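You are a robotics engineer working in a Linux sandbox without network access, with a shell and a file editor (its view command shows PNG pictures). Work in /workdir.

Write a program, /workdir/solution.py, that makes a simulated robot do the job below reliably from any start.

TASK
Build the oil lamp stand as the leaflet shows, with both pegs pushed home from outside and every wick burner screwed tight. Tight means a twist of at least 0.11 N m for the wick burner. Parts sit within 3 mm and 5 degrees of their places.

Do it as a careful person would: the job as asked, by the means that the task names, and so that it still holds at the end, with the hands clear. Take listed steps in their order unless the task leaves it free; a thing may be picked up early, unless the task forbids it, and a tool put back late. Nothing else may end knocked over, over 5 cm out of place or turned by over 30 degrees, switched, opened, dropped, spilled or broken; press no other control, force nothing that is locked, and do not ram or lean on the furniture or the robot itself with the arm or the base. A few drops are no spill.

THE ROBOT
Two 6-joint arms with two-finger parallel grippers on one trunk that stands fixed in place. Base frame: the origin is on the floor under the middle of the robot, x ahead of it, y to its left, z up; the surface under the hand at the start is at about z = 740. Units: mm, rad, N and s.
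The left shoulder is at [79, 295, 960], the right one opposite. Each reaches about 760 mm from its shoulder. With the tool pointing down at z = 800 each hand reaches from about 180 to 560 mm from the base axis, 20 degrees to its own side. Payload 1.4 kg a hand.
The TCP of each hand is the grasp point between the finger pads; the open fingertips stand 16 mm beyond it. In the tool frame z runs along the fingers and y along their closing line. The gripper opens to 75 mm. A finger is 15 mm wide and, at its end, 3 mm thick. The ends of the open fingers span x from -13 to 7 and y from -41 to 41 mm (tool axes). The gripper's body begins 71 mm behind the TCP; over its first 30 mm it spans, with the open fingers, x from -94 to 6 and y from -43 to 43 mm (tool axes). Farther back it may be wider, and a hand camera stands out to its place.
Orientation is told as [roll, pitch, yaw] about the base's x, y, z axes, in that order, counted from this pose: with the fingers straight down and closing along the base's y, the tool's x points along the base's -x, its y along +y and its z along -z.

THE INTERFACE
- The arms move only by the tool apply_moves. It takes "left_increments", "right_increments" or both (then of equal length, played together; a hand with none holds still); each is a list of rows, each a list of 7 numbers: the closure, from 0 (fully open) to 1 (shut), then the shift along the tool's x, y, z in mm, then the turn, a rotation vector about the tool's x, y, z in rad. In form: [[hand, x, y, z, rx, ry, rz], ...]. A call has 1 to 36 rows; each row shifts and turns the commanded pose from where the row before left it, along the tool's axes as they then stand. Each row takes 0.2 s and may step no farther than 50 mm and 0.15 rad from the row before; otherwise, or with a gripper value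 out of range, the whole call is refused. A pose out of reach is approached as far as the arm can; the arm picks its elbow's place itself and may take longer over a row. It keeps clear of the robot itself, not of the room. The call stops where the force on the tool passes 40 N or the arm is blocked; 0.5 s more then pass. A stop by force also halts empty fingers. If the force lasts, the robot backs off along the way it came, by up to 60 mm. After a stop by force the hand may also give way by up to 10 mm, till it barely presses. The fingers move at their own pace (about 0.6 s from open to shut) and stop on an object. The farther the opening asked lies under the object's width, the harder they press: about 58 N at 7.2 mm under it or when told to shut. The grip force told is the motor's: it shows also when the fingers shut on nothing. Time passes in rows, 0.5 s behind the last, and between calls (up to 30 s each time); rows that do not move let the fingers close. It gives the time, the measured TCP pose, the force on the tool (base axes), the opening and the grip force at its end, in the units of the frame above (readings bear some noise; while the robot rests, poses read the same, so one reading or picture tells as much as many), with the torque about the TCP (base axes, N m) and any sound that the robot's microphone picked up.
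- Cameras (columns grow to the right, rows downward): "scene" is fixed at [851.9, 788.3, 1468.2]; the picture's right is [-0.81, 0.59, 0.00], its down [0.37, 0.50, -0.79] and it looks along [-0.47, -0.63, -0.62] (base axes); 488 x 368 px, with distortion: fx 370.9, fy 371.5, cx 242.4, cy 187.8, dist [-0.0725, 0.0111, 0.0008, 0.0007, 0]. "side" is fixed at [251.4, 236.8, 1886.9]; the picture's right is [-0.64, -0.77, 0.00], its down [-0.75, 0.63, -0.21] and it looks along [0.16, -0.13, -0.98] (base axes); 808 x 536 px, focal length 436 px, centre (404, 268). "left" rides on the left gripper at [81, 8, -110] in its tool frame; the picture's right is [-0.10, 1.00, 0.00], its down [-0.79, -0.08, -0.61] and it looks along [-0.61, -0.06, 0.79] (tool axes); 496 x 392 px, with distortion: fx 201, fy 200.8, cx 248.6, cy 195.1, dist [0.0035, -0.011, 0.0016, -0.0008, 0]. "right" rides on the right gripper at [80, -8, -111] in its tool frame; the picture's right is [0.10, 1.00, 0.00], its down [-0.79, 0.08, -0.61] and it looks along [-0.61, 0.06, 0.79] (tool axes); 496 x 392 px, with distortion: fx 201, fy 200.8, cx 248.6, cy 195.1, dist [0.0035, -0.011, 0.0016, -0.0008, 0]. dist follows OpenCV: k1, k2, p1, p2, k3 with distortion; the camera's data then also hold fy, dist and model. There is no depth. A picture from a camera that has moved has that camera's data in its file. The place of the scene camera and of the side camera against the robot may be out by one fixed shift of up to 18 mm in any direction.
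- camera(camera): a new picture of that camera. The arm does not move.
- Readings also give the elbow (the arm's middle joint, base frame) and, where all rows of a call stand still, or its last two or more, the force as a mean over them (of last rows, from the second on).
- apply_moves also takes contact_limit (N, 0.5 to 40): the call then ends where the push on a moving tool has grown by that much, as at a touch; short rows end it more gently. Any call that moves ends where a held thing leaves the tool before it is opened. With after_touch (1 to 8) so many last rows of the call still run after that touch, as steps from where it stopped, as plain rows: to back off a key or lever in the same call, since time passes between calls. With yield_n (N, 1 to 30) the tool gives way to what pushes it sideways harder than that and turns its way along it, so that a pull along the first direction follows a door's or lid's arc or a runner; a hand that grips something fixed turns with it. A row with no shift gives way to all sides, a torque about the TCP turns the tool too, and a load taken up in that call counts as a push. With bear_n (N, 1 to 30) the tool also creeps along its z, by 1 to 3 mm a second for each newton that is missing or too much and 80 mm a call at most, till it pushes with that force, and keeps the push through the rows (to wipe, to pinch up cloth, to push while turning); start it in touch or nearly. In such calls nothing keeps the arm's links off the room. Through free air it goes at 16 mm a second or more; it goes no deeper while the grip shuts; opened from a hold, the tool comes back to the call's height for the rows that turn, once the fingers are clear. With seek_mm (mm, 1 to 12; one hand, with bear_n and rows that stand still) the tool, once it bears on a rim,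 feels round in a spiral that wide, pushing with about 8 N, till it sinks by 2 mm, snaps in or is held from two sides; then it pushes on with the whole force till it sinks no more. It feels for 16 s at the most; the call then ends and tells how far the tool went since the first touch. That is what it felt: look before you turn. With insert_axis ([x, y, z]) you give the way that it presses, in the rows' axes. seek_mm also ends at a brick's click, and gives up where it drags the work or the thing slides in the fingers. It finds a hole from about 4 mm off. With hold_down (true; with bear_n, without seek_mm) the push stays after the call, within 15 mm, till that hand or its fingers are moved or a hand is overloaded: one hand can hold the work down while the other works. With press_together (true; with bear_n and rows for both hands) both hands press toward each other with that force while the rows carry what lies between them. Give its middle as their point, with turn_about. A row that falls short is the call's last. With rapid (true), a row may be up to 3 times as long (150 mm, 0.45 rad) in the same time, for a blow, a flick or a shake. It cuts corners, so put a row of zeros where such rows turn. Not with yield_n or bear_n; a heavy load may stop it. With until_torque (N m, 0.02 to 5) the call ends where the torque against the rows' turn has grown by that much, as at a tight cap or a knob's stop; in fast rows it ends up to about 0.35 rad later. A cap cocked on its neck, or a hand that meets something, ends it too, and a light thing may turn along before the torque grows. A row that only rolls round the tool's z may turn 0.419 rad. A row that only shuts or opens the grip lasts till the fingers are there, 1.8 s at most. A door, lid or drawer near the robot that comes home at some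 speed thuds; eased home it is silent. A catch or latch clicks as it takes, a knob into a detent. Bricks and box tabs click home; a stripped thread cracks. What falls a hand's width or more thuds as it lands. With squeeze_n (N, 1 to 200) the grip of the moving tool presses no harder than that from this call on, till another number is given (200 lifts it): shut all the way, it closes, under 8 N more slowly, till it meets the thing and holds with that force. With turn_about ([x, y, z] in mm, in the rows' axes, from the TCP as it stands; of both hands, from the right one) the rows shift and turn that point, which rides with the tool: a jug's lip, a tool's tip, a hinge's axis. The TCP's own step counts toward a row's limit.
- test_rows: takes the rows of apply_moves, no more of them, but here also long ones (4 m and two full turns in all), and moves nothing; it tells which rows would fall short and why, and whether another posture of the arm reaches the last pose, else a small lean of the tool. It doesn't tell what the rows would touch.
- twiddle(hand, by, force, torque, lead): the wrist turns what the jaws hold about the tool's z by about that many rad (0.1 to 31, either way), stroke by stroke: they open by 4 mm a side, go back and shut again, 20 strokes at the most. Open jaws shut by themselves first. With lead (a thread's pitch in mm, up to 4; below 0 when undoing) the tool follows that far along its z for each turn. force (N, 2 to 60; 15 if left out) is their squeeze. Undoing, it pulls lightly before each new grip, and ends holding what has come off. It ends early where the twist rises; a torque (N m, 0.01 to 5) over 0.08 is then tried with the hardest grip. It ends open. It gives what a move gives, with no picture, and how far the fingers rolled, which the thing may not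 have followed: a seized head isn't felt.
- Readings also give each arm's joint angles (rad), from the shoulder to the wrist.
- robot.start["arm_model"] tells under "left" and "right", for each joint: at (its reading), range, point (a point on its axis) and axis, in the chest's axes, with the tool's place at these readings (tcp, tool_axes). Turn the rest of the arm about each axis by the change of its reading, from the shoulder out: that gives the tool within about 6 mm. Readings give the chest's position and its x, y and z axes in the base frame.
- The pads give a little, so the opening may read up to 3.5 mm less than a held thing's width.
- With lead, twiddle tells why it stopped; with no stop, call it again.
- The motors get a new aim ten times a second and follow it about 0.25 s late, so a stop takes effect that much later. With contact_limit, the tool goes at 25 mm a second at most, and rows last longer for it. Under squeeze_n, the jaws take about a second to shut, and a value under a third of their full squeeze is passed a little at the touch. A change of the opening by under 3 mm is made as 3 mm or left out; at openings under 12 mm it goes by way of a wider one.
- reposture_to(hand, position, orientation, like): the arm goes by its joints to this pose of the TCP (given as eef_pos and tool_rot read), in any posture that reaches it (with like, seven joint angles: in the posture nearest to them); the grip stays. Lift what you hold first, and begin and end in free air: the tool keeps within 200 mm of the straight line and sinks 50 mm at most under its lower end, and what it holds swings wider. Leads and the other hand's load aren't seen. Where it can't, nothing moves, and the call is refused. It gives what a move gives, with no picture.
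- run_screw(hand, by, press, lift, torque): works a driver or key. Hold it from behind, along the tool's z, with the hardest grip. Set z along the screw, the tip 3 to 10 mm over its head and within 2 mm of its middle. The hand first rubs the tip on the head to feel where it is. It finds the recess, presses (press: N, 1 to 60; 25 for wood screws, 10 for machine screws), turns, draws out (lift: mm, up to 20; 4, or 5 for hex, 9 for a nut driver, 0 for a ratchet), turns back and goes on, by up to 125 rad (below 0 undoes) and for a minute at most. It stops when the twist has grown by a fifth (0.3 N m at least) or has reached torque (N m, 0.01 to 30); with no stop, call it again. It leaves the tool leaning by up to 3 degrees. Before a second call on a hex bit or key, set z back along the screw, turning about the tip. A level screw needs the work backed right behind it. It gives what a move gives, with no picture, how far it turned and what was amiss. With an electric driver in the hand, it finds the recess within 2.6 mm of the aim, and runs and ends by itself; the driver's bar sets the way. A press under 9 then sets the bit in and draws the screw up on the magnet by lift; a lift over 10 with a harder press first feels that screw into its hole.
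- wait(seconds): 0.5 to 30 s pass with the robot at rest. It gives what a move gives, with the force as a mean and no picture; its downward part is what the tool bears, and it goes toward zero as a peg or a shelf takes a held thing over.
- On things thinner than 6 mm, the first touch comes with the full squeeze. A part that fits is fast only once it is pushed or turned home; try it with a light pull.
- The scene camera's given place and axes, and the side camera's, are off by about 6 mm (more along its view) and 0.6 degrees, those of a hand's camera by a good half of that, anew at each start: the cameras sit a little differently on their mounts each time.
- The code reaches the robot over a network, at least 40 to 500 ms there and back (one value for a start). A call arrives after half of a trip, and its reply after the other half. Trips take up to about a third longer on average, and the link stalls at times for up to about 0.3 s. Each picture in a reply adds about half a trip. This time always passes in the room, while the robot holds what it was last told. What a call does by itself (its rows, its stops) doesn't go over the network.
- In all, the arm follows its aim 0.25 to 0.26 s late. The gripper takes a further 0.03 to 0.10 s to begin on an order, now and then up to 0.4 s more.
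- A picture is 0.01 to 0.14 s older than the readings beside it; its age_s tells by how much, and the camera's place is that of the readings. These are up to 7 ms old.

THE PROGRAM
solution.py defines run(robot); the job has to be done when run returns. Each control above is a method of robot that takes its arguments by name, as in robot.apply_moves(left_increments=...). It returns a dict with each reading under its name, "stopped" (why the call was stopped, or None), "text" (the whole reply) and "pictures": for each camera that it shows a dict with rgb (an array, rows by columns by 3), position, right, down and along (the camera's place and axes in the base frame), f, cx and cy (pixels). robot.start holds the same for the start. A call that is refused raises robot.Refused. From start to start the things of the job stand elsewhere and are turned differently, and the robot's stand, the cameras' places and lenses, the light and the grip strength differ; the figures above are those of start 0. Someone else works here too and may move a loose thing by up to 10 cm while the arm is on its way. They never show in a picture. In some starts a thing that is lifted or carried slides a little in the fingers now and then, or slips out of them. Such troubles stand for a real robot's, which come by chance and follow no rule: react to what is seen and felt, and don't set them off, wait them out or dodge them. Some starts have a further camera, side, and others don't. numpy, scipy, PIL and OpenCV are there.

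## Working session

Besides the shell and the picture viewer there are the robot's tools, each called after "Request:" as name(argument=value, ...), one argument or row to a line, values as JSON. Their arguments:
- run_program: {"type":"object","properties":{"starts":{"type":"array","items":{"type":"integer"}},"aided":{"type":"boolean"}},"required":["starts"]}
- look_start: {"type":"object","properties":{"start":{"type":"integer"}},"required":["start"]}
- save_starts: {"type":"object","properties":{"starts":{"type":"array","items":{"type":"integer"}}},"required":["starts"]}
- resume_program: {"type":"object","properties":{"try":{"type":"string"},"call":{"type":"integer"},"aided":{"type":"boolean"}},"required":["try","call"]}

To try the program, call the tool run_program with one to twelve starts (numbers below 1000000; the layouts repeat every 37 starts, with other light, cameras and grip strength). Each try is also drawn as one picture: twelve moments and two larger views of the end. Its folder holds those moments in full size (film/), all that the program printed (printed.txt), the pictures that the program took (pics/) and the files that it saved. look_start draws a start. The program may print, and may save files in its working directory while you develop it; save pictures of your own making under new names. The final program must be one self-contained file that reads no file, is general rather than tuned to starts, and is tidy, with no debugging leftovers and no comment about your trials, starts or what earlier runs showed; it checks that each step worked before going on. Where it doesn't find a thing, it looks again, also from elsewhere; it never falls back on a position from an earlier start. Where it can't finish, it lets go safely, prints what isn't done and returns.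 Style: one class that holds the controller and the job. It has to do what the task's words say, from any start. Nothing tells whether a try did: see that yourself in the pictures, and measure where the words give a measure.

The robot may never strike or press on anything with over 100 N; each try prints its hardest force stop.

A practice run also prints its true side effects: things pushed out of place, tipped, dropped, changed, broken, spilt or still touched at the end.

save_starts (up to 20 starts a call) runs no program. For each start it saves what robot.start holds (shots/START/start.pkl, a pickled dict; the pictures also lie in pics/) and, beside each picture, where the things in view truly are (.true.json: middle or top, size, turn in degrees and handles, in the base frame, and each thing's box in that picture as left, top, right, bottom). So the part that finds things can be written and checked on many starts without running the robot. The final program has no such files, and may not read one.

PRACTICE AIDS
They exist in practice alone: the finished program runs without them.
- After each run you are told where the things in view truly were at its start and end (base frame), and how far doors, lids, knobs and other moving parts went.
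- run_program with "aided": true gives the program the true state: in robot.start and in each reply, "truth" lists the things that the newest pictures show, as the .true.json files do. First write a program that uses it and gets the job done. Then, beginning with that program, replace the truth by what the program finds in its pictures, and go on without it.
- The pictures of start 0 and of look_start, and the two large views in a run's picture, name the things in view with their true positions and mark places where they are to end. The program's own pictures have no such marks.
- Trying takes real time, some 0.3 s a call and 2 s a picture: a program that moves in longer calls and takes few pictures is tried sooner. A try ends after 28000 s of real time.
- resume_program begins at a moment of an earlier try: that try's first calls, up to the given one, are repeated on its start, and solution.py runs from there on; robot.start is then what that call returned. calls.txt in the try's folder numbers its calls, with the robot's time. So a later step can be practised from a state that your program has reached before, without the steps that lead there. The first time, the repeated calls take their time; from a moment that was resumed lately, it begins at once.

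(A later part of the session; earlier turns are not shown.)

```bash
cd /workdir; cat src/a_geo.py src/b_see.py
```

```text
"""Builds the oil lamp stand of the leaflet with two arms and their hand cameras.

Edge models of the parts are fitted to every picture. One Kalman filter holds the
poses of all parts and the errors of both arms, so that a held part can be brought
over its seat by sight. Units are mm, rad, N and s; poses are 4 x 4 matrices.
"""
import itertools
from types import SimpleNamespace as Record

import cv2
import numpy as np
from scipy import ndimage
from scipy.sparse import csgraph
from scipy.spatial.transform import Rotation

X, Y, Z = np.eye(3)
TABLE = 740.0
CLOTH = 2.3  # what is seen of the table lies this far above what carries the parts


# ---------------------------------------------------------------- rigid motion

def unit(vector):
    return vector / np.maximum(np.linalg.norm(vector, axis=-1, keepdims=True), 1e-9)


def skew(vector):
    return np.tensordot(vector, np.cross(np.eye(3)[:, None], np.eye(3)), 1).swapaxes(-1, -2)


def pose(rotation=np.eye(3), place=(0, 0, 0)):
    place = np.asarray(place, float)
    result = np.zeros(np.broadcast_shapes(rotation.shape[:-2], place.shape[:-1]) + (4, 4))
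    result[..., :3, :3], result[..., :3, 3], result[..., 3, 3] = rotation, place, 1
    return result


def shift(place):
    return pose(place=place)


def spin(vector):
    vector = np.asarray(vector, float)
    angle = np.linalg.norm(vector, axis=-1)[..., None, None]
    cross = skew(unit(vector))
    return pose(np.eye(3) + np.sin(angle) * cross + (1 - np.cos(angle)) * cross @ cross)


def inverse(frame):
    back = frame[..., :3, :3].swapaxes(-1, -2)
    return pose(back, -(back @ frame[..., :3, 3:])[..., 0])


def apply(frame, points):
    return points @ frame[..., :3, :3].swapaxes(-1, -2) + frame[..., None, :3, 3]


def nudged(frame, step):
    """The frame shifted by step[:3] and turned about its own origin by step[3:]."""
    return pose(spin(step[..., 3:])[..., :3, :3] @ frame[..., :3, :3],
                frame[..., :3, 3] + step[..., :3])


def difference(frame, origin):
    """The step that takes origin to frame."""
    turn = Rotation.from_matrix(frame[:3, :3] @ origin[:3, :3].T).as_rotvec()
    return np.r_[frame[:3, 3] - origin[:3, 3], turn]


def between(start, end):
    """Poses on the straight way from one pose to another, without the first."""
    step = difference(end, start)
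    count = int(np.linalg.norm(step * [1, 1, 1, 200, 200, 200]) / 8) + 2
    return nudged(start, np.linspace(0, 1, count)[1:, None] * step)


def lever(offset):
    """Maps a step of one frame to the step of a frame that rides on it at this offset."""
    result = np.eye(6)
    result[:3, 3:] = -skew(offset)
    return result


def twice(rotation):
    return np.kron(np.eye(2), rotation)


def spread(along, about):
    """A covariance from the standard deviations of a shift and of a turn."""
    return np.diag(np.r_[np.broadcast_to(along, 3), np.broadcast_to(about, 3)] ** 2.0)


def ramp(value, low, high):
    return np.clip((value - low) / (high - low), 0, 1)


# ---------------------------------------------------------------- the arms

DOWN = spin(np.pi * Y)
SQUARE = np.array([0, 0, 0.5, 0.5, 0.5, 0]) * np.pi  # posture in which the next two are given
PIVOTS = np.array([[0, 0, -41], [20, 0, 0], [20, 0, 264], [265, 0, 324], [265, 0, 250],
                   [265, 0, 214.7]])
TOOL = shift([221, 0, 83.7]) @ DOWN
LOWEST = np.array([-2.583, -1.536, 0.035, -1.536, 0.035, -2.059])
HIGHEST = np.array([3.019, 2.059, 3.054, 1.536, 3.107, 2.059])
STIFFNESS = np.array([80, 80, 80, 10, 10, 10]) * 1e3  # N mm for one radian
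STICTION = np.array([6, 20, 18, 14, 10, 11]) * 1e-3  # lag that friction leaves in each joint
SWEEP = np.array([450, 450, 400, 250, 200, 130])  # about how far the hand goes for one radian
OPENING = 75.0


def shoulder(side):
    return np.array([60.0, 300.0 * side, 960.0])


def joint_axes(side):
    return np.array([-side * Z, Y, Y, Y, side * X, side * Z])


def links(side, joints):
    """How each of the six links is displaced from the square posture."""
    turns = shift(PIVOTS) @ spin((joints - SQUARE)[..., None] * joint_axes(side)) @ shift(-PIVOTS)
    frames = [shift(shoulder(side))]
    for index in range(6):
        frames.append(frames[-1] @ turns[..., index, :, :])
    return np.stack(frames[1:], -3)


def forward(side, joints):
    return links(side, joints)[..., 5, :, :] @ TOOL


def jacobian(side, joints):
    frames = links(side, joints)
    axes = (frames[..., :3, :3] @ joint_axes(side)[..., None])[..., 0]
    reach = (frames[..., 5:, :, :] @ TOOL)[..., :3, 3] - apply(frames, PIVOTS[:, None])[..., 0, :]
    return np.concatenate([np.cross(axes, reach), axes], -1).swapaxes(-1, -2)


def backward(side, tool):
    """Joint angles for tool poses; NaN where the arm is too short."""
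    wrist = apply(tool, np.array([[-44, 0, -166.3]]))[..., 0, :] - shoulder(side)
    swing = np.arctan2(wrist[..., 1], wrist[..., 0])
    hand = spin(-swing[..., None] * Z) @ tool @ DOWN
    pitch = np.arctan2(hand[..., 0, 2], hand[..., 2, 2])
    out = np.hypot(wrist[..., 0], wrist[..., 1]) - 20 + 74 * np.sin(pitch)
    up = wrist[..., 2] + 74 * np.cos(pitch)
    upper, fore = 264.0, np.hypot(245, 60)
    cosine = (out ** 2 + up ** 2 - upper ** 2 - fore ** 2) / (2 * upper * fore)
    bend = np.arccos(np.where(np.abs(cosine) < 1, cosine, np.nan))
    lift = np.arctan2(out, up) - np.arctan2(fore * np.sin(bend), upper + fore * np.cos(bend))
    elbow = bend + np.arctan2(60, 245)
    return np.stack([-side * swing, lift, elbow, pitch - lift - elbow + np.pi,
                     np.pi / 2 - side * np.arcsin(np.clip(hand[..., 1, 2], -1, 1)),
                     side * np.arctan2(hand[..., 1, 0], hand[..., 1, 1])], -1)


def sag(side, joints):
    """The lever of the hand's weight about each joint, in units of half a metre."""
    turns = jacobian(side, joints)
    offset = (forward(side, joints)[..., :3, :3] @ [-44, 0, -100])[..., None, :]
    return (turns[..., 2, :] + np.cross(turns[..., 3:, :].swapaxes(-1, -2), offset)[..., 2]) / 500


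def aimed(place, heading, tilt):
    """A tool pose that closes level, faces the heading and leans forward by the tilt."""
    heading, tilt = np.asarray(heading, float), np.asarray(tilt, float)
    return shift(place) @ spin(heading[..., None] * Z) @ spin(-tilt[..., None] * Y) @ DOWN


def rows_between(tools):
    """The shifts and turns, in the tool's axes, from each of these poses to the next."""
    steps = inverse(tools[:-1]) @ tools[1:]
    return np.column_stack([steps[:, :3, 3], Rotation.from_matrix(steps[:, :3, :3]).as_rotvec()])


# ---------------------------------------------------------------- shapes

OUTLINE, RIM, CREASE, SHEET = range(4)


def edge_rows(points, along, first, second, sort):
    """Samples of an edge: place, direction, the normals of its two faces, and its sort."""
    return np.column_stack([*(np.broadcast_to(part, points.shape)
                              for part in (points, along, first, second)),
                            np.full(len(points), sort)])


def line(start, end, first, second, sort=OUTLINE):
    start, end = np.asarray(start, float), np.asarray(end, float)
    length = np.linalg.norm(end - start)
    points = start + np.linspace(1, length - 1, max(2, int(length / 2)))[:, None] * unit(end - start)
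    return Record(edges=edge_rows(points, unit(end - start), first, second, sort))


def ring(centre, radius, normal, sort=OUTLINE, arc=(0, 2 * np.pi), slope=0.0):
    count = int(max(16, radius * (arc[1] - arc[0]) / 2))
    first = X if abs(normal[2]) > 0.5 else Z
    angles = np.linspace(*arc, count, endpoint=False)[:, None]
    out = np.cos(angles) * first + np.sin(angles) * np.cross(normal, first)
    return Record(edges=edge_rows(centre + radius * out, np.cross(normal, out),
                                  unit(normal + slope * out), out * np.sign(radius), sort))


def block(length, width, low, high, foot=True):
    half, centre = np.array([length, width, high - low]) / 2, (low + high) / 2 * Z
    edges = []
    for along, first, second in ((X, Y, Z), (Y, X, Z), (Z, X, Y)):
        for one, two in itertools.product((first, -first), (second, -second)):
            middle = centre + half * (one + two)
            if foot or two[2] >= 0:
                edges.append(line(middle - half * along, middle + half * along, one, two).edges)
    return Record(edges=np.concatenate(edges), solid=np.r_[centre, half, 0])


def drum(radius, low, high, foot=True, slope=0.0):
    rings = [ring(high * Z, radius, Z, slope=slope)] + [ring(low * Z, radius, -Z)] * foot
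    return Record(edges=np.concatenate([each.edges for each in rings]), wall=(radius, low, high),
                  solid=np.r_[(low + high) / 2 * Z, radius, radius, (high - low) / 2, 1])


def slot(centre, length, width):
    half = np.array([length, width, 0]) / 2
    sides = [line(centre + half * (out - along), centre + half * (out + along), Z, out, RIM)
             for out, along in ((X, Y), (-X, Y), (Y, X), (-Y, X))]
    return Record(edges=np.concatenate([each.edges for each in sides]))


def crescent():
    arcs = [ring(161.5 * Z, 22, Y, SHEET, (0.9, 5.4)), ring(169 * Z, -16.5, Y, SHEET, (-1.9, 1.9))]
    return Record(edges=np.concatenate([each.edges for each in arcs]),
                  solid=np.r_[158 * Z, 22, 2, 19, 0])


def shape(colour, *pieces):
    edges = np.concatenate([piece.edges for piece in pieces])
    cells = np.floor(edges[:, :3] / 6)
    return Record(colour=colour, edges=edges,
                  walls=[piece.wall for piece in pieces if hasattr(piece, "wall")],
                  solids=np.array([piece.solid for piece in pieces if hasattr(piece, "solid")]),
                  skin=edges[np.unique(cells, axis=0, return_index=True)[1], :3])


POST_AT = 178.0
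LAMPS_AT = {-125.0: "green", -48.0: "yellow", 48.0: "yellow", 125.0: "green"}
LAMP = drum(22, 0, 41.5), drum(9, 41.5, 52, foot=False)
SHAPES = {
    "base": shape("walnut", block(420, 100, 0, 30),
                  *(slot(x * X + 30 * Z, 24.8, 36.6) for x in (-POST_AT, POST_AT))),
    "rail": shape("beech", block(404, 56, 0, 18), ring(18 * Z, 7.2, Z, RIM),
                  *(slot(x * X + 18 * Z, 20.8, 22.8) for x in (-POST_AT, POST_AT)),
                  *(ring(x * X + 18 * Z, 22.8, Z, RIM) for x in LAMPS_AT)),
    "post": shape("walnut", block(24, 36, 0, 70), block(20, 22, 70, 112, foot=False),
                  *(ring(10 * out + 96.3 * Z, 4.2, out, RIM) for out in (X, -X))),
    "peg": shape("beech", drum(4, 0, 30), block(16, 16, 30, 52)),
    "green": shape("green", *LAMP),
    "yellow": shape("yellow", *LAMP),
    "burner": shape("yellow", drum(15, 0, 13.6, slope=0.3), drum(3.2, 20, 35, foot=False)),
    "chimney": shape("glass", drum(19, 0, 62)),
    "finial": shape("walnut", drum(7, 0, 128), crescent()),
}

# One finger in the tool frame, with y counted from its gripping face.
FINGER = np.array([[-75, 0, -60], [-34.9, 1, -20.6], [-19.2, 0, -2.2], [-7.9, -0.4, 9.2],
                   [6, -0.4, 10.3], [6, 2.1, 9.8], [6, 6.4, -15.2], [5.8, 15.6, -36.3],
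                   [7, 22.9, -57.7], [7.3, 22.6, -68.1], [-4, 19, -82], [-50, 19, -85]])


def on_fingers(points, gap):
    return [(points + gap / 2 * Y) * [1, side, 1] for side in (1, -1)]


def finger_shape(gap):
    edges = []
    for side, corners in zip((1, -1), on_fingers(FINGER, gap)):
        for index, out in ((1, -Y), (2, -Y), (4, Z), (5, Y), (6, Y), (7, Y), (8, Y)):
            edges.append(line(corners[index], corners[index + 1], X, out * [1, side, 1], SHEET))
    return shape("black", *edges)


def finger_skin():
    """Points on the surface of one finger, as centres and radii."""
    heights, far, thick = np.array([[14.5, 6, -3, -11, -20, -30, -41, -54, -66],
                                    [-9, -13, -20, -27, -34, -42, -53, -70, -88],
                                    [3, 3.5, 4.5, 6, 9, 13, 17, 22, 23]])
    points = [(6 + (back - 6) * share, out * (wide * (1 - share) + 2.5 * share), z, 0)
              for z, back, wide in zip(heights, far, thick)
              for share in np.linspace(0, 1, 2 + int(-back / 14)) for out in (0, 1)]
    return np.array(points)


FINGER_SKIN = finger_skin()
# Balls that enclose the hand (tool frame) and the links (square posture): centre and radius.
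HAND_BALLS = np.array([*itertools.product((-82, -56, -32, -6), (-29, -10, 10, 29), [-85], [16]),
                       *itertools.product([-44], [0], (-115, -145, -175), [37]),
                       *itertools.product((5, 30, 55), [0], [-138], [13]), (98, 0, -133, 27)])
LINK_BALLS = {1: np.array([[20, 0, 90, 50], [20, 0, 180, 50], [20, 0, 264, 55]]),
              2: np.array([[75, 0, 324, 45], [140, 0, 324, 42], [205, 0, 324, 42]]),
              3: np.array([[265, 0, 324, 45], [265, 0, 270, 42], [335, 0, 250, 48]])}
TRUNK = [(shape("black", block(352, 800, 790, 868)), np.eye(4))]  # with the margin that the robot keeps


def solids_of(bodies):
    """The boxes and cylinders of (shape, pose) pairs, ready for ray and distance tests."""
    rows = [(frame, solid) for form, frame in bodies for solid in form.solids]
    frames = np.array([frame for frame, _ in rows]).reshape(-1, 4, 4)
    sizes = np.array([solid for _, solid in rows]).reshape(-1, 7)
    return Record(into=shift(-sizes[:, :3]) @ inverse(frames), half=sizes[:, None, 3:6],
                  round=sizes[:, 6] > 0)


def distance(points, solids):
    """Signed distance of each point from the nearest solid."""
    nearest = np.full(len(points), 1e3)
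    for into, half, is_round in zip(solids.into, solids.half[:, 0], solids.round):
        x, y, z = np.abs(into[:3, :3] @ points.T + into[:3, 3:])
        x, y = (np.hypot(x, y) - half[0], -1e3) if is_round else (x - half[0], y - half[1])
        z = z - half[2]
        outside = np.sqrt(np.maximum(x, 0) ** 2 + np.maximum(y, 0) ** 2 + np.maximum(z, 0) ** 2)
        nearest = np.minimum(nearest, outside + np.minimum(np.maximum(np.maximum(x, y), z), 0))
    return nearest


def hidden(points, eye, solids):
    """Which points have a solid between them and the eye."""
    start = apply(solids.into, points)
    way = apply(solids.into, eye[None]) - start + 1e-9
    half = solids.half - 0.4
    one, two = (-half - start) / way, (half - start) / way
    enter, leave = np.minimum(one, two).max(-1), np.maximum(one, two).min(-1)
    flat = (way[..., :2] ** 2).sum(-1)
    middle = -(start[..., :2] * way[..., :2]).sum(-1) / flat
    chord = np.sqrt(np.maximum(
        middle ** 2 - ((start[..., :2] ** 2).sum(-1) - half[..., 0] ** 2) / flat, 0))
    chord[~solids.round] = np.inf
    enter, leave = np.maximum(enter, middle - chord), np.minimum(leave, middle + chord)
    return ((leave > np.maximum(enter, 0)) & (enter < 1)).any(0)


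def visible_edges(form, eye):
    """Rows of place, direction, outward normal and sort for an eye in the shape's frame."""
    rows = form.edges
    sight = unit(eye - rows[:, :3])
    first, second = (sight * rows[:, 6:9]).sum(1), (sight * rows[:, 9:12]).sum(1)
    sort = rows[:, 12].copy()
    out = rows[:, 9:12] * np.where(sort == RIM, -1, 1)[:, None]
    out += rows[:, 6:9] * (sort == OUTLINE)[:, None]
    keep = np.where(sort == RIM, first > 0.15, (np.maximum(first, second) > 0.02) | (sort == SHEET))
    crease = (sort == OUTLINE) & (first > 0) & (second > 0)
    keep &= ~(crease & (np.minimum(first, second) < 0.12))
    sort[crease], sort[sort == SHEET] = CREASE, OUTLINE
    result = [np.column_stack([rows[:, :6], out, sort])[keep]]
    for (radius, low, high), side in itertools.product(form.walls, (1, -1)):
        if np.hypot(*eye[:2]) > 1.2 * radius:
            angle = np.arctan2(eye[1], eye[0]) + side * np.arccos(radius / np.hypot(*eye[:2]))
            out = np.cos(angle) * X + np.sin(angle) * Y
            points = radius * out + np.arange(low + 1, high - 0.5, 2)[:, None] * Z
            result.append(np.column_stack([points, np.tile(np.r_[Z, out, OUTLINE], (len(points), 1))]))
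    return np.concatenate(result)




# ---------------------------------------------------------------- grips

PINCH = np.array([-1, 0, 8])  # the point of the tool that takes hold


def hand_balls(gap):
    fingers = [np.column_stack([points, FINGER_SKIN[:, 3]]) for points in on_fingers(FINGER_SKIN[:, :3], gap)]
    return np.concatenate([*fingers, HAND_BALLS])


def grips(kind, *families):
    """Tool poses that fit on a part, from rows of the closing line's frame, width, place and cost."""
    result, part = [], solids_of([(SHAPES[kind], np.eye(4))])
    for (turn, width, place, cost), tilt in itertools.product(families, np.radians(range(-180, 180, 10))):
        frame = shift(place) @ spin(np.radians(turn)) @ aimed((0, 0, 0), 0, tilt) @ shift(-PINCH)
        shut, wide = hand_balls(width + 1.5), hand_balls(min(width + 10, OPENING))
        balls = np.concatenate([shut, *(wide + [0, 0, -back, 2] for back in (0, 10, 20, 30))])
        if (distance(apply(frame, balls[:, :3]), part) > balls[:, 3]).all():
            result.append(Record(frame=frame, width=width, cost=cost))
    return result


def turns(count):
    return spin(np.arange(count)[:, None] * 2 * np.pi / count * Z)


GRIPS = {kind: grips(kind, *families) for kind, families in {
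    "rail": [(heading * Z, 56, [-x, 0, 11], heading / 90 + (145 - x) / 50)
             for heading in (0, 180) for x in (145, 120, 95)],
    "post": [(0 * Z, 36, 48 * Z, 0), (90 * Z, 24, 48 * Z, 0), (0 * Z, 22, 88 * Z, 0.6), (90 * Z, 20, 88 * Z, 0.6)],
    "peg": [(0 * Z, 16, [x, 0, z], abs(x) / 5 + (z - 42) / 10) for x in (-3.5, -1.5, 1.5, 3.5) for z in (42, 47)]
           + [(90 * X, 52, 26 * Z, 3)],
    "green": [(0 * Z, 44, 24 * Z, 0), (0 * Z, 44, 32 * Z, 0.4)],
    "burner": [(0 * Z, 30, 10 * Z, 0), (0 * Z, 30, 12.5 * Z, 0.5)],
    "chimney": [(0 * Z, 38, 34 * Z, 0), (0 * Z, 38, 48 * Z, 0.4)],
    "finial": [(heading * Z, 14, z * Z, abs(z - 90) / 60) for heading in range(0, 180, 15) for z in (65, 90, 112)],
}.items()}
GRIPS["yellow"] = GRIPS["green"]
SYMMETRIES = {kind: turns({"post": 2, "finial": 2, "peg": 4, "rail": 2, "base": 2}.get(kind, 24))
              for kind in SHAPES}
# ---------------------------------------------------------------- pictures

# Hue range in degrees and least saturation of each material, counted from the table's colour.
COLOURS = {"walnut": (41, 72, 0.3), "beech": (26, 40, 0.42), "yellow": (5, 27, 0.5),
           "green": (-78, -25, 0.25), "glass": (22, 48, 0.14)}


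def camera_pose(picture):
    axes = np.column_stack([picture[key] for key in ("right", "down", "along")])
    return pose(Rotation.from_matrix(axes).as_matrix(), picture["position"])


def view_of(picture, frame):
    raw = picture["rgb"].astype(np.float32)
    image, light = (cv2.GaussianBlur(each, (0, 0), 0.6) for each in (raw, (raw / 255) ** 1.7))
    logs = np.log(image + 10)
    return Record(frame=frame, image=image, light=light, size=np.array(image.shape[1::-1]), maps={},
                  focal=np.array([picture["f"], picture.get("fy", picture["f"])]),
                  centre=np.array([picture["cx"], picture["cy"]]),
                  lens=np.array(picture.get("dist", np.zeros(5)), float),
                  chroma=logs[..., ::2] - logs[..., 1:2],
                  covered=np.zeros(image.shape[:2], np.uint8))


def depth(view, points):
    return (points - view.frame[:3, 3]) @ view.frame[:3, 2]


def project(view, points):
    local = (points - view.frame[:3, 3]) @ view.frame[:3, :3]
    flat = local[..., :2] / np.maximum(local[..., 2:], 1e-3)
    flat /= np.maximum(np.abs(flat).max(-1, keepdims=True) / 8, 1)
    x, y = np.clip(flat[..., 0], -1.4, 1.4), np.clip(flat[..., 1], -1.1, 1.1)
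    k1, k2, p1, p2, k3 = view.lens
    square = x * x + y * y
    flat *= (1 + square * (k1 + square * (k2 + square * k3)))[..., None]
    flat += np.stack([2 * p1 * x * y + p2 * (square + 2 * x * x),
                      2 * p2 * x * y + p1 * (square + 2 * y * y)], -1)
    return flat * view.focal + view.centre


def on_level(view, pixels, height):
    """Where the rays of these pixels meet a level plane."""
    matrix = np.diag([*view.focal, 1.0])
    matrix[:2, 2] = view.centre
    flat = cv2.undistortPoints(np.reshape(pixels, (-1, 1, 2)).astype(float), matrix, view.lens)[:, 0]
    rays = np.column_stack([flat, np.ones(len(flat))]) @ view.frame[:3, :3].T
    return view.frame[:3, 3] + rays * (height - view.frame[2, 3]) / np.minimum(rays[:, 2:], -1e-3)


def read(image, pixels):
    grid = np.asarray(pixels, np.float32).reshape(len(pixels), -1, 2)
    values = cv2.remap(image, grid, None, cv2.INTER_LINEAR, borderMode=cv2.BORDER_REPLICATE)
    return values.reshape(pixels.shape[:-1] + image.shape[2:])


def in_sight(view, points):
    pixels = project(view, points)
    inside = (depth(view, points) > 30) & ((pixels > 4) & (pixels < view.size - 5)).all(-1)
    columns, rows = np.clip(np.rint(pixels), 0, view.size - 1).astype(int).T
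    return inside & (view.covered[rows, columns] == 0)


def fill(mask, pixels):
    cv2.fillPoly(mask, [np.rint(pixels * 8).astype(np.int32)], 1, shift=3)


def widened(mask, pixels):
    return cv2.dilate(mask, cv2.getStructuringElement(cv2.MORPH_ELLIPSE, (2 * pixels + 1,) * 2))


def likeness(view, colour):
    """For each pixel, how well it matches a material, from 0 to 1."""
    if colour not in view.maps:
        red, blue = (view.chroma - view.table).transpose(2, 0, 1)
        if colour == "black":
            match = ramp(view.image.mean(2), 100, 50) * ramp(np.hypot(red - 0.17, blue + 0.19), 0.22, 0.12)
        else:
            low, high, least = COLOURS[colour]
            hue = np.degrees(np.arctan2(red, -blue))
            match = (ramp(hue, low - 4, low + 2) * ramp(hue, high + 4, high - 2)
                     * ramp(np.hypot(red, blue), 0.7 * least, 1.3 * least))
        view.maps[colour] = match.astype(np.float32)
    return view.maps[colour]


def edge_tensor(view, blur):
    if blur not in view.maps:
        image = cv2.GaussianBlur(view.image, (0, 0), blur)
        across, down = (cv2.Sobel(image, -1, *order) * (blur + 1) / 8 for order in ((1, 0), (0, 1)))
        view.maps[blur] = np.dstack([(across ** 2).sum(2), (across * down).sum(2), (down ** 2).sum(2)])
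    return view.maps[blur]


def edge_samples(view, form, frame, blockers, spacing=2.5):
    """Evenly spaced points on the edges that a shape at this pose shows to the camera."""
    eye = view.frame[:3, 3]
    rows = visible_edges(form, apply(inverse(frame), eye[None])[0])
    points = apply(frame, rows[:, :3])
    sunk = points[:, 2] < TABLE + CLOTH
    points[sunk, 2] = TABLE + CLOTH
    pixels = project(view, points)
    along, out = (project(view, points + 0.2 * rows[:, at:at + 3] @ frame[:3, :3].T) - pixels
                  for at in (3, 6))
    normals = unit(along) @ [[0, 1], [-1, 0]]
    normals *= np.where((out * normals).sum(1) < 0, -1, 1)[:, None]
    steps = np.cumsum(np.minimum(np.linalg.norm(along, axis=1) * 10 / spacing, 1))
    spaced = np.diff(np.floor(steps), prepend=0) > 0
    keep = np.flatnonzero(spaced & in_sight(view, points))
    if form.colour != "glass":
        spaced[keep] = ~hidden(points[keep], eye, solids_of([(form, frame)]))
        keep = keep[spaced[keep]]
    keep = keep[~hidden(points[keep], eye, blockers)]
    points = points[keep]
    slopes = np.stack([(project(view, points + 0.1 * axis) - pixels[keep]) * 10 for axis in (X, Y, Z)], -1)
    return Record(count=len(keep), share=len(keep) / max(spaced.sum(), 1), pixels=pixels[keep],
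                  normals=normals[keep], sort=rows[keep, 9], weight=np.where(sunk[keep], 0.4, 1.0),
                  motion=np.concatenate([slopes, np.cross((points - frame[:3, 3])[:, None], slopes)], -1))


def search(view, form, frame, covariance, blockers, random):
    """The step, within this uncertainty, that best lays a shape over the picture."""
    values, vectors = np.linalg.eigh(covariance)
    root, step = vectors * np.sqrt(np.maximum(values, 0)), np.zeros(6)
    samples = edge_samples(view, form, frame, blockers)
    if samples.count < 8:
        return step
    pick = np.unique(np.linspace(0, samples.count - 1, 90).astype(int))
    motion, normals, sort = samples.motion[pick] @ root, samples.normals[pick], samples.sort[pick]
    values, vectors = np.linalg.eigh(np.einsum("nia,nib->ab", motion, motion) / len(pick))
    sizes = np.sqrt(np.maximum(values, 1e-9))
    if sizes.max() < 1:
        return step
    motion, colour = (motion @ vectors).reshape(-1, 6), likeness(view, form.colour)
    squares = np.column_stack([normals[:, 0] ** 2, 2 * normals.prod(1), normals[:, 1] ** 2])
    pool = random.normal(size=(int(np.clip(25 * np.maximum(sizes, 1).prod(), 150, 1500)), 6))
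    pool *= np.minimum(sizes, 1.3)
    pool[0], grain = 0, max(sizes.max() / 3, 1.0)
    while True:
        pixels = samples.pixels[pick] + (pool @ motion.T).reshape(len(pool), -1, 2)
        probe = np.clip(grain, 2, 5) * normals
        contrast = (read(colour, pixels - probe) - read(colour, pixels + probe)) * (sort == OUTLINE)
        tensor = read(edge_tensor(view, 1.0 if grain < 2 else 2.0), pixels)
        strength = np.sqrt(np.maximum((tensor * squares).sum(2), 0))
        score = (0.7 * contrast + strength / (strength + 12)).mean(1) - 0.006 * (pool ** 2).sum(1)
        best = pool[np.argsort(-score)[:12]]
        if grain < 0.8:
            return root @ vectors @ best[0]
        noise = random.normal(size=(240, 6)) * np.minimum(grain / sizes, 0.6 * np.minimum(sizes, 1))
        pool, grain = np.concatenate([best, np.tile(best, (20, 1)) + noise]), grain / 1.8


def find_edges(view, samples, colour, reach):
    """For each sample, the offset of the best edge along its normal, and that edge's weight."""
    offsets = np.arange(-reach - 2, reach + 3)
    normals = samples.normals[:, None]
    pixels = samples.pixels[:, None] + offsets[:, None] * normals
    bands = pixels + np.arange(-1, 2)[:, None, None, None] * normals @ [[0, 1], [-1, 0]]
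    change, light = (profile[:, 2:] - profile[:, :-2]
                     for profile in (read(image, bands).mean(0) for image in (view.image, view.light)))
    size, light = np.linalg.norm(change, axis=2)[:, 1:-1], np.linalg.norm(light, axis=2)
    match = read(likeness(view, colour), pixels)
    sort = samples.sort[:, None]
    favour = np.where(sort == OUTLINE, np.clip(0.6 + match[:, :-4] - match[:, 4:], 0.2, 1.3),
                      np.where((sort == RIM) & (change.sum(2)[:, 1:-1] > 0), 0.1, 1))
    crest = (light[:, 1:-1] >= light[:, :-2]) & (light[:, 1:-1] > light[:, 2:]) & (size > 5)
    score = crest * favour * size / (size + 15) * np.exp(-(offsets[2:-2] / reach) ** 2)
    rows, best = np.arange(samples.count), score.argmax(1)
    before, peak, after = (light[rows, best + k] for k in range(3))
    offset = offsets[2 + best] + 0.5 * (before - after) / np.minimum(before - 2 * peak + after, -1e-9)
    weight = (size / (size + 15) * np.minimum(favour * 1.7, 1))[rows, best]
    return np.where(score[rows, best] > 0, offset, reach), weight * (score[rows, best] > 0)


def fit(view, form, frame, covariance, blockers, random):
    """Fits a shape near a pose. Gives the step found, in information form, and its support."""
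    step = search(view, form, frame, covariance, blockers, random)
    for reach in (3, 2):
        samples = edge_samples(view, form, nudged(frame, step), blockers)
        if samples.count < 8:
            return None
        offsets, weights = find_edges(view, samples, form.colour, reach)
        slopes = np.einsum("ni,nia->na", samples.normals, samples.motion)
        wanted = offsets + slopes @ step
        swell = (samples.sort != CREASE) * 1.0  # blur may fatten a shape
        misses = offsets
        for scale in (reach / 2,) * 3 + (reach / 3,) * 3:
            trust = 1.5 * weights * samples.weight / (1 + (misses / scale) ** 2) ** 2
            trust /= 1 + samples.count / 200
            fat = swell * trust / (swell ** 2 @ trust + 12)
            weighted = slopes.T * trust - np.outer(slopes.T @ fat, swell * trust)
            information, pull = weighted @ slopes, weighted @ wanted
            step = covariance @ np.linalg.solve(np.eye(6) + information @ covariance, pull)
            misses = wanted - slopes @ step
            misses -= swell * (fat @ misses)
    hits = ramp(np.abs(misses), 1.3, 0.7) * ramp(weights, 0.15, 0.45)
    counts = np.where(samples.sort == CREASE, 0.3, 1.0) * samples.weight
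    inside = read(likeness(view, form.colour), (samples.pixels - 2 * samples.normals)[:, None])[:, 0]
    outline = samples.sort == OUTLINE
    return Record(step=step, information=information, pull=pull, count=samples.count,
                  share=samples.share, support=hits @ counts / counts.sum(),
                  colour=inside[outline].mean() if outline.any() else 0.5,
                  error=np.sqrt(hits @ misses ** 2 / max(hits.sum(), 1)))
```

```bash
cd /workdir; cat src/c_est.py src/d_mov.py
```

```text
# ---------------------------------------------------------------- controller and job

PLAY = np.array([1.2, 1.2, 1.5, 2.5, 2.5, 3.0]) * 1e-3  # joint error that no calibration explains
MODEL_ERROR = spread(0.12, 0.0012)
STANDOFF = 45.0
SQUEEZE = {"post": 40, "rail": 45, "peg": 45, "green": 25, "yellow": 25, "burner": 30, "chimney": 12,
           "finial": 35}


class Setback(Exception):
    """A step did not go as planned."""


class LampStand:
    """The controller of both arms, and the job."""

    def __init__(self, robot):
        self.robot, self.reading = robot, robot.start
        self.random = np.random.default_rng(0)
        self.covariance, self.nodes, self.things = np.zeros((0, 0)), [], []
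        self.clutter = None
        self.arms = [self.new_arm("left", 1), self.new_arm("right", -1)]

    # ------------------------------------------------------------ estimation

    def new_node(self, covariance, **fields):
        """Adds six unknowns to the filter: a frame on a parent, or one value for each joint."""
        count = len(self.covariance)
        self.covariance = np.pad(self.covariance, (0, 6))
        self.covariance[count:, count:] = covariance
        self.nodes.append(Record(at=slice(count, count + 6), **fields))
        return self.nodes[-1]

    def new_arm(self, name, side):
        read_pose = self.read_pose(name)
        arm = Record(name=name, side=side, joints=backward(side, read_pose), closure=0.0, load=None,
                     mount=inverse(read_pose) @ camera_pose(self.reading["pictures"][name]),
                     table=np.float32([-0.15, 0.09]), lead=np.array([-STICTION, STICTION]))
        arm.aim = arm.joints.copy()
        arm.offset, arm.give, arm.play = (
            self.new_node(np.diag(size ** 2), value=np.zeros(6))
            for size in (np.array([12, 12, 12, 40, 40, 40]) * 1e-3,
                         np.array([0, 10, 8, 35, 20, 0]) * 1e-3, PLAY))
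        arm.foot = self.new_node(spread(5, 0.002), parent=None, frame=shift(shoulder(side)))
        arm.tool = self.new_node(spread(2, 0.015), parent=arm, frame=np.eye(4))
        arm.camera = self.new_node(spread([2, 1.5, 3.5], 0.005), parent=arm.tool, frame=arm.mount)
        arm.image = self.new_node(spread(0, 0), parent=None, frame=np.eye(4))  # of what it holds
        return arm

    def true_joints(self, arm, joints):
        return joints + arm.offset.value + arm.play.value + arm.give.value * sag(arm.side, joints)

    def locate(self, node):
        """The pose of a node in the room, and how it depends on the filter's unknowns."""
        if node is None:
            return np.eye(4), np.zeros((6, len(self.covariance)))
        is_arm = hasattr(node, "joints")
        parent, slopes = self.locate(node.foot if is_arm else node.parent)
        if is_arm:
            joints = self.true_joints(node, node.joints)
            frame = parent @ shift(-shoulder(node.side)) @ forward(node.side, joints)
            turns = jacobian(node.side, joints)
            own = [(node.offset, turns), (node.play, turns),
                   (node.give, turns * sag(node.side, joints))]
        else:
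            frame, own = parent @ node.frame, [(node, np.eye(6))]
        slopes = lever(frame[:3, 3] - parent[:3, 3]) @ slopes
        for unknown, effect in own:
            slopes[:, unknown.at] += twice(parent[:3, :3]) @ effect
        return frame, slopes

    def where(self, node):
        return self.locate(node)[0]

    def relative(self, node, other):
        """The pose of a node, and how its place against another node depends on the unknowns."""
        (frame, slopes), (origin, others) = self.locate(node), self.locate(other)
        return frame, slopes - lever(frame[:3, 3] - origin[:3, 3]) @ others

    def update(self, slopes, information, pull):
        """One Kalman step, with a measurement in information form."""
        cross = self.covariance @ slopes.T
        gain = cross @ np.linalg.inv(np.eye(6) + information @ (slopes @ cross + MODEL_ERROR))
        self.covariance -= gain @ information @ cross.T
        self.covariance = (self.covariance + self.covariance.T) / 2
        steps = gain @ pull
        for node in self.nodes:
            if hasattr(node, "value"):
                node.value = node.value + steps[node.at]
            else:
                node.frame = nudged(node.frame, steps[node.at])

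    def loosen(self, node, covariance):
        """Makes a node less certain, by a covariance in the room's axes."""
        axes = twice(self.where(node.parent)[:3, :3])
        self.covariance[node.at, node.at] += axes.T @ covariance @ axes

    def attach(self, node, parent):
        """Lets a node ride on another from now on, where it now is."""
        frame, slopes = self.relative(node, parent)
        origin = self.where(parent)
        change = np.eye(len(self.covariance))
        change[node.at] = twice(origin[:3, :3].T) @ slopes
        self.covariance = change @ self.covariance @ change.T
        node.parent, node.frame = parent, inverse(origin) @ frame

    def assume(self, node, parent, frame, covariance):
        """Forgets where a node was and puts it at a frame on a parent."""
        self.covariance[node.at], self.covariance[:, node.at] = 0, 0
        node.parent, node.frame = parent, frame
        self.loosen(node, covariance)

    def note_joints(self, arm, joints):
        """Takes over new joint readings; the play changes as the joints travel."""
        travel = np.abs(joints - arm.joints)
        kept = np.exp(-travel / 0.4 - travel.sum() / 1.5)
        arm.joints, arm.play.value = joints, arm.play.value * kept
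        self.covariance[arm.play.at] *= kept[:, None]
        self.covariance[:, arm.play.at] *= kept
        self.covariance[arm.play.at, arm.play.at] += np.diag((1 - kept ** 2) * PLAY ** 2)

    def new_thing(self, kind, frame, covariance):
        thing = self.new_node(covariance, kind=kind, shape=SHAPES[kind], parent=None, frame=frame,
                              hits=0, misses=0, seen=None)
        self.things.append(thing)
        return thing

    # ------------------------------------------------------------ seeing

    def gap(self, arm):
        return float(self.reading[arm.name + "_finger_gap"])

    def snap(self, arm, picture=None):
        """A picture of a hand camera, with the hand's own fingers masked out."""
        picture = picture or self.robot.camera(camera=arm.name)["pictures"][arm.name]
        self.note_joints(arm, backward(arm.side, camera_pose(picture) @ inverse(arm.mount)))
        view = view_of(picture, self.where(arm.camera))
        view.arm, tool, gap = arm, self.where(arm.tool), self.gap(arm)
        slider = np.array([[7, 23, -68.5], [7, -35, -68.5], [7, -35, -90], [7, 23, -90]]) + gap / 2 * Y
        housing = np.array([[-5, -44, -72], [-5, 44, -72], [-5, 50, -130], [-5, -50, -130]])
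        for corners in (*on_fingers(FINGER, gap), slider * [1, arm.side, 1], housing):
            fill(view.covered, project(view, apply(tool, corners)))
        other = self.other(arm)
        for *centre, radius in np.column_stack(self.balls(other, other.joints, self.gap(other))):
            away = depth(view, np.array(centre))
            if away > 40:
                cv2.circle(view.covered, np.rint(project(view, np.array(centre))).astype(int).tolist(),
                           int((radius + 6) * view.focal[0] / away), 1, -1)
        view.covered = widened(view.covered, 3)
        self.note_table(view)
        return view

    def note_table(self, view):
        """Finds the blue of the table, which all other colours are counted from."""
        grid = np.mgrid[220:760:10, -480:480:10, TABLE:TABLE + 1].reshape(3, -1).T
        values = read(view.chroma, project(view, grid)[:, None])[:, 0]
        values = values[in_sight(view, grid) & (values[:, 1] - values[:, 0] > 0.14)]
        if len(values) > 150:
            view.arm.table = np.median(values, 0)
        view.table = view.arm.table

    def calibrate_camera(self, view):
        """Finds where the camera sits on the hand, from the outline of the fingers."""
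        frame, slopes = self.relative(view.arm.tool, view.arm.camera)
        bare = Record(**{**vars(view), "covered": np.zeros_like(view.covered)})
        found = fit(bare, finger_shape(self.gap(view.arm)), frame,
                    slopes @ self.covariance @ slopes.T + MODEL_ERROR, solids_of([]), self.random)
        if found and found.support > 0.6:
            self.update(slopes, found.information / 4, found.pull / 4)
            view.frame = self.where(view.arm.camera)
        return found

    def blockers(self, but):
        return solids_of([(thing.shape, self.where(thing)) for thing in self.things
                          if thing is not but and thing.kind != "chimney"])

    def measure(self, view, thing, doubt=None):
        """Fits one thing to a view and, if it is there, lets the filter learn from it."""
        frame, slopes = self.relative(view.arm.image if thing is view.arm.load else thing, view.arm.camera)
        covariance = slopes @ self.covariance @ slopes.T + MODEL_ERROR
        if doubt is not None:
            covariance = covariance + doubt
        found = fit(view, thing.shape, frame, covariance, self.blockers(thing), self.random)
        if found:
            found.surprise = found.step @ np.linalg.solve(covariance, found.step)
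            found.good = (found.support > 0.5 and found.colour > 0.3 and found.surprise < 25
                          and found.count * found.support > 14)
            if found.good:
                if doubt is not None:
                    self.loosen(thing, doubt)
                self.update(slopes, found.information, found.pull)
                view.frame = self.where(view.arm.camera)
        return found

    def track(self, view):
        """Measures all things in a view, the largest first."""
        sizes = [in_sight(view, points).sum() / np.linalg.norm(points - view.frame[:3, 3], axis=1).mean()
                 for points in (apply(self.where(thing), thing.shape.skin) for thing in self.things)]
        for index in np.argsort(sizes)[::-1]:
            thing = self.things[index]
            thing.seen = self.measure(view, thing) if sizes[index] > 0.01 else None

    def look(self, arm):
        view = self.snap(arm)
        self.track(view)
        return view

    # ------------------------------------------------------------ reach and clearance

    def other(self, arm):
        return self.arms[arm is self.arms[0]]

    def reach(self, arm, tools, spare=0.03):
        """The joint readings that truly put the tool at these poses; NaN where none do."""
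        foot = arm.foot.frame @ shift(-shoulder(arm.side))
        true = backward(arm.side, inverse(foot) @ tools @ inverse(arm.tool.frame))
        joints = true - arm.offset.value - arm.play.value
        for _ in range(2):
            joints = joints + true - self.true_joints(arm, joints)
        inside = ((joints > LOWEST + spare) & (joints < HIGHEST - spare)).all(-1)
        return np.where((inside & (joints[..., 2] > 0.38 + 2 * spare))[..., None], joints, np.nan)

    def frames(self, arm, joints):
        """The true displacement of the links, and the true pose of the tool."""
        foot = arm.foot.frame @ shift(-shoulder(arm.side))
        frames = foot @ links(arm.side, self.true_joints(arm, joints))
        return frames, frames[..., 5, :, :] @ TOOL @ arm.tool.frame

    def balls(self, arm, joints, gap, load=None):
        """Centres and radii of balls that cover the arm, and what it carries."""
        frames, tool = self.frames(arm, joints)
        hand = [hand_balls(gap)]
        if load:
            hand.append(np.pad(apply(load.frame, load.shape.skin), ((0, 0), (0, 1))))
        groups = [(tool, np.concatenate(hand))]
        groups += [(frames[..., index, :, :], rows) for index, rows in LINK_BALLS.items()]
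        return (np.concatenate([apply(frame, rows[:, :3]) for frame, rows in groups], -2),
                np.concatenate([rows[:, 3] for _, rows in groups]))

    def bodies(self, *but):
        return [(thing.shape, self.where(thing)) for thing in self.things if thing not in but]

    def clearance(self, arm, joints, gap, solids, load=None):
        """For each posture, the least room between the arm and anything else."""
        centres, radii = self.balls(arm, joints, gap, load)
        points = centres.reshape(-1, 3)
        room = np.minimum(distance(points, solids), points[:, 2] - TABLE + 2)
        if self.clutter is not None:
            cells = (points - CLUTTER_CORNER) / CLUTTER_CELL
            room = np.minimum(room, ndimage.map_coordinates(self.clutter, cells.T, order=1, cval=99))
        return (room.reshape(centres.shape[:-1]) - radii).min(-1)

    def obstacles(self, arm):
        """All that a moving arm has to keep off: the things, the trunk and the other arm."""
        other = self.other(arm)
        centres, radii = self.balls(other, other.joints, self.gap(other))
        limbs = [(Record(solids=[np.r_[centre, [radius + 15] * 3, 1]]), np.eye(4))
                 for centre, radius in zip(centres, radii) if radius > 25]
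        return solids_of(self.bodies(arm.load) + TRUNK + limbs)

    def route(self, arm, goal, gap):
        """Postures that lead the arm to a goal, clear of everything."""
        solids, ends = self.obstacles(arm), np.array([arm.joints, goal])
        tools = self.frames(arm, ends)[1]
        inward = unit((shoulder(arm.side) - tools[:, :3, 3]) * [1, 1, 0])
        moves = [shift(up * Z + back * inward) @ tools
                 for up in (25, 60, 110, 170, 240) for back in (0, 50, 120, 200)]
        swings = self.random.uniform(*np.sort(ends[:, 0]) + [-0.3, 0.3], 40) * -arm.side
        places = shoulder(arm.side) + apply(spin(swings[:, None] * Z), self.random.uniform(
            [[220, 0, -60]], [[520, 0, 160]], (40, 1, 3)))[:, 0]
        moves.append(aimed(places, swings, self.random.uniform(0, 0.9, 40)))
        stops = self.reach(arm, np.concatenate(moves))
        stops = stops[np.isfinite(stops[:, 0])]
        margin = 22.0
        stops = np.concatenate([ends, stops[self.clearance(arm, stops, gap, solids, arm.load) > 8]])
        tight = np.minimum(self.clearance(arm, ends, gap, solids, arm.load) - 2, margin)
        costs = np.linalg.norm((stops[:, None] - stops) * SWEEP, axis=-1) + 15
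        checked = {}
        for least in (margin, 8.0):
            open_costs = costs.copy()
            for _ in range(120):
                before = csgraph.dijkstra(open_costs, indices=1, return_predecessors=True)[1]
                if before[0] < 0:
                    break
                way = [0]
                while way[-1] != 1:
                    way.append(before[way[-1]])
                for leg in zip(way, way[1:]):
                    if leg not in checked:
                        postures = np.linspace(*stops[list(leg)], int(costs[leg] / 10) + 2)
                        away = np.linalg.norm((postures[:, None] - ends) * SWEEP, axis=-1)
                        checked[leg] = (self.clearance(arm, postures, gap, solids, arm.load),
                                        (tight + 0.15 * away).min(1))
                    room, allowed = checked[leg]
                    if (room < np.minimum(allowed, least)).any():
                        open_costs[leg] = open_costs[leg[::-1]] = np.inf
                        break
                else:
                    return stops[way]
        raise Setback("no clear way for the %s arm" % arm.name)

    # ------------------------------------------------------------ moving

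    def read_pose(self, name):
        turn = Rotation.from_euler("xyz", self.reading[name + "_tool_rot"]).as_matrix()
        return pose(turn, self.reading[name + "_eef_pos"]) @ DOWN

    def take(self, reply):
        self.reading = reply
        for arm in self.arms:
            joints = backward(arm.side, self.read_pose(arm.name))
            told = np.delete(reply[arm.name + "_joint angles"], 2)
            self.note_joints(arm, joints if np.abs(joints - told).max() < 0.003 else told)
        return reply

    def send(self, aims, **options):
        """Plays lists of commanded postures, one list for each arm that is to move."""
        paths = [np.vstack([arm.aim, path]) for arm, path in aims]
        while True:
            rows = [rows_between(forward(arm.side, path)) for (arm, _), path in zip(aims, paths)]
            long = np.flatnonzero(np.max([np.linalg.norm(each.reshape(-1, 2, 3), axis=2) / [48, 0.145]
                                          for each in rows], (0, 2)) > 1)
            if not len(long):
                break
            paths = [np.insert(path, long + 1, (path[long] + path[long + 1]) / 2, 0) for path in paths]
        for first in range(0, len(rows[0]), 36):
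            for (arm, _), path, each in zip(aims, paths, rows):
                options[arm.name + "_increments"] = [[arm.closure, *row]
                                                     for row in each[first:first + 36].tolist()]
                arm.aim = path[:first + 37][-1]
            if self.take(self.robot.apply_moves(**options))["stopped"]:
                for arm, _ in aims:
                    self.relax(arm)
                return False
        return True

    def with_lead(self, arm, path):
        """Commands that make the joints follow a path although they stick."""
        pull, result = np.zeros(6), []
        for step, joints in zip(np.diff(path, axis=0, prepend=[arm.joints]), path):
            pull = np.clip(pull + step / 0.0012, -1, 1)
            result.append(joints + arm.lead.mean(0) + pull * (arm.lead[1] - arm.lead[0]) / 2)
        arm.pull = pull
        return np.clip(result, LOWEST + 0.003, HIGHEST - 0.003)

    def follow(self, ways, pace, learn=True):
        """Moves arms together along lists of postures, at so many mm a row at most."""
        lengths = np.max([np.linalg.norm(np.diff(way, axis=0) * SWEEP, axis=1) for _, way in ways], 0)
        marks = np.r_[0, np.cumsum(lengths + 1e-6)]
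        time = np.linspace(0, 1, int(1.5 * marks[-1] / pace) + 3)[1:]
        share = np.r_[time * time * (3 - 2 * time), 1]
        aims = [(arm, self.with_lead(arm, np.column_stack(
            [np.interp(share * marks[-1], marks, column) for column in np.transpose(way)])))
            for arm, way in ways]
        if not self.send(aims):
            raise Setback("the arm met something")
        for arm, way in ways if learn else ():
            short = way[-1] - arm.joints
            if np.abs(short).max() > 0.014:
                self.relax(arm)
            else:
                arm.lead = arm.lead + short * (0.1 + 0.3 * np.array([arm.pull < -0.9, arm.pull > 0.9]))
                arm.lead = np.clip(arm.lead, [-2 * STICTION, 0 * STICTION], [0 * STICTION, 2 * STICTION])

    def relax(self, arm):
        """Commands the arm to be just where it is, after a call that changed its command."""
        arm.aim = arm.joints + arm.lead.mean(0)
        tool = forward(arm.side, arm.aim)
        self.take(self.robot.reposture_to(
            hand=arm.name, position=tool[:3, 3].tolist(), like=np.insert(arm.aim, 2, 0).tolist(),
            orientation=Rotation.from_matrix((tool @ DOWN)[:3, :3]).as_euler("xyz").tolist()))

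    def through(self, arm, tools):
        """The present posture, and those that take the tool on through these poses."""
        way = self.reach(arm, tools, spare=0.0)
        if np.isnan(way).any():
            raise Setback("out of the %s arm's reach" % arm.name)
        return np.vstack([arm.joints, way])

    def glide(self, arm, tool, pace=12.0, learn=True):
        self.follow([(arm, self.through(arm, between(self.where(arm.tool), tool)))], pace, learn)

    def travel(self, arm, tool, gap=None):
        goal = self.reach(arm, tool, spare=0.0)
        if np.isnan(goal).any():
            raise Setback("out of the %s arm's reach" % arm.name)
        way = self.route(arm, goal, max(self.gap(arm), gap or 0))
        if gap is not None:
            arm.closure = 1 - gap / OPENING
        self.follow([(arm, way)], 35.0)

    def miss(self, arm, tool, point=np.eye(4)):
        """The step that a point on the tool still has to make for the tool to be at a pose."""
        return difference(tool @ point, self.where(arm.tool) @ point)

    def settle(self, arm, tool, tolerance, point=np.eye(4), tries=4):
        """Corrects the tool's pose till a point on it is within a tolerance; counts the moves."""
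        for count in range(tries):
            if np.linalg.norm(self.miss(arm, tool, point) * [1, 1, 0.5, 25, 25, 25]) < tolerance:
                return count
            self.glide(arm, tool)
        return tries

    def fingers(self, arms, gap, **options):
        for arm in arms:
            arm.closure = float(np.clip(1 - gap / OPENING, 0, 1))
        self.send([(arm, [arm.aim] * 4) for arm in arms], **options)

    def loaded(self, arm, joints, wrench):
        """The command that makes the arm, in a posture, bear on something with a force and torque."""
        torques = wrench @ jacobian(arm.side, self.true_joints(arm, joints))
        bend = torques / STIFFNESS
        return joints + arm.lead.mean(0) + bend + np.clip(bend / 0.01, -1, 1) * STICTION

    def press(self, pushes):
        """Pushes with (arm, force, point) for a moment, and eases off again."""
        aims = []
        for arm, force, point in pushes:
            wrench = np.r_[force, np.cross(point - self.where(arm.tool)[:3, 3], force)]
            aims.append((arm, [self.loaded(arm, arm.joints, share * wrench)
                               for share in (0.2, 0.4, 0.6, 0.8, 1, 1)]))
        self.send(aims)
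        self.send([(arm, np.linspace(arm.aim, arm.joints + arm.lead.mean(0), 4)[1:])
                   for arm, _, _ in pushes])
```

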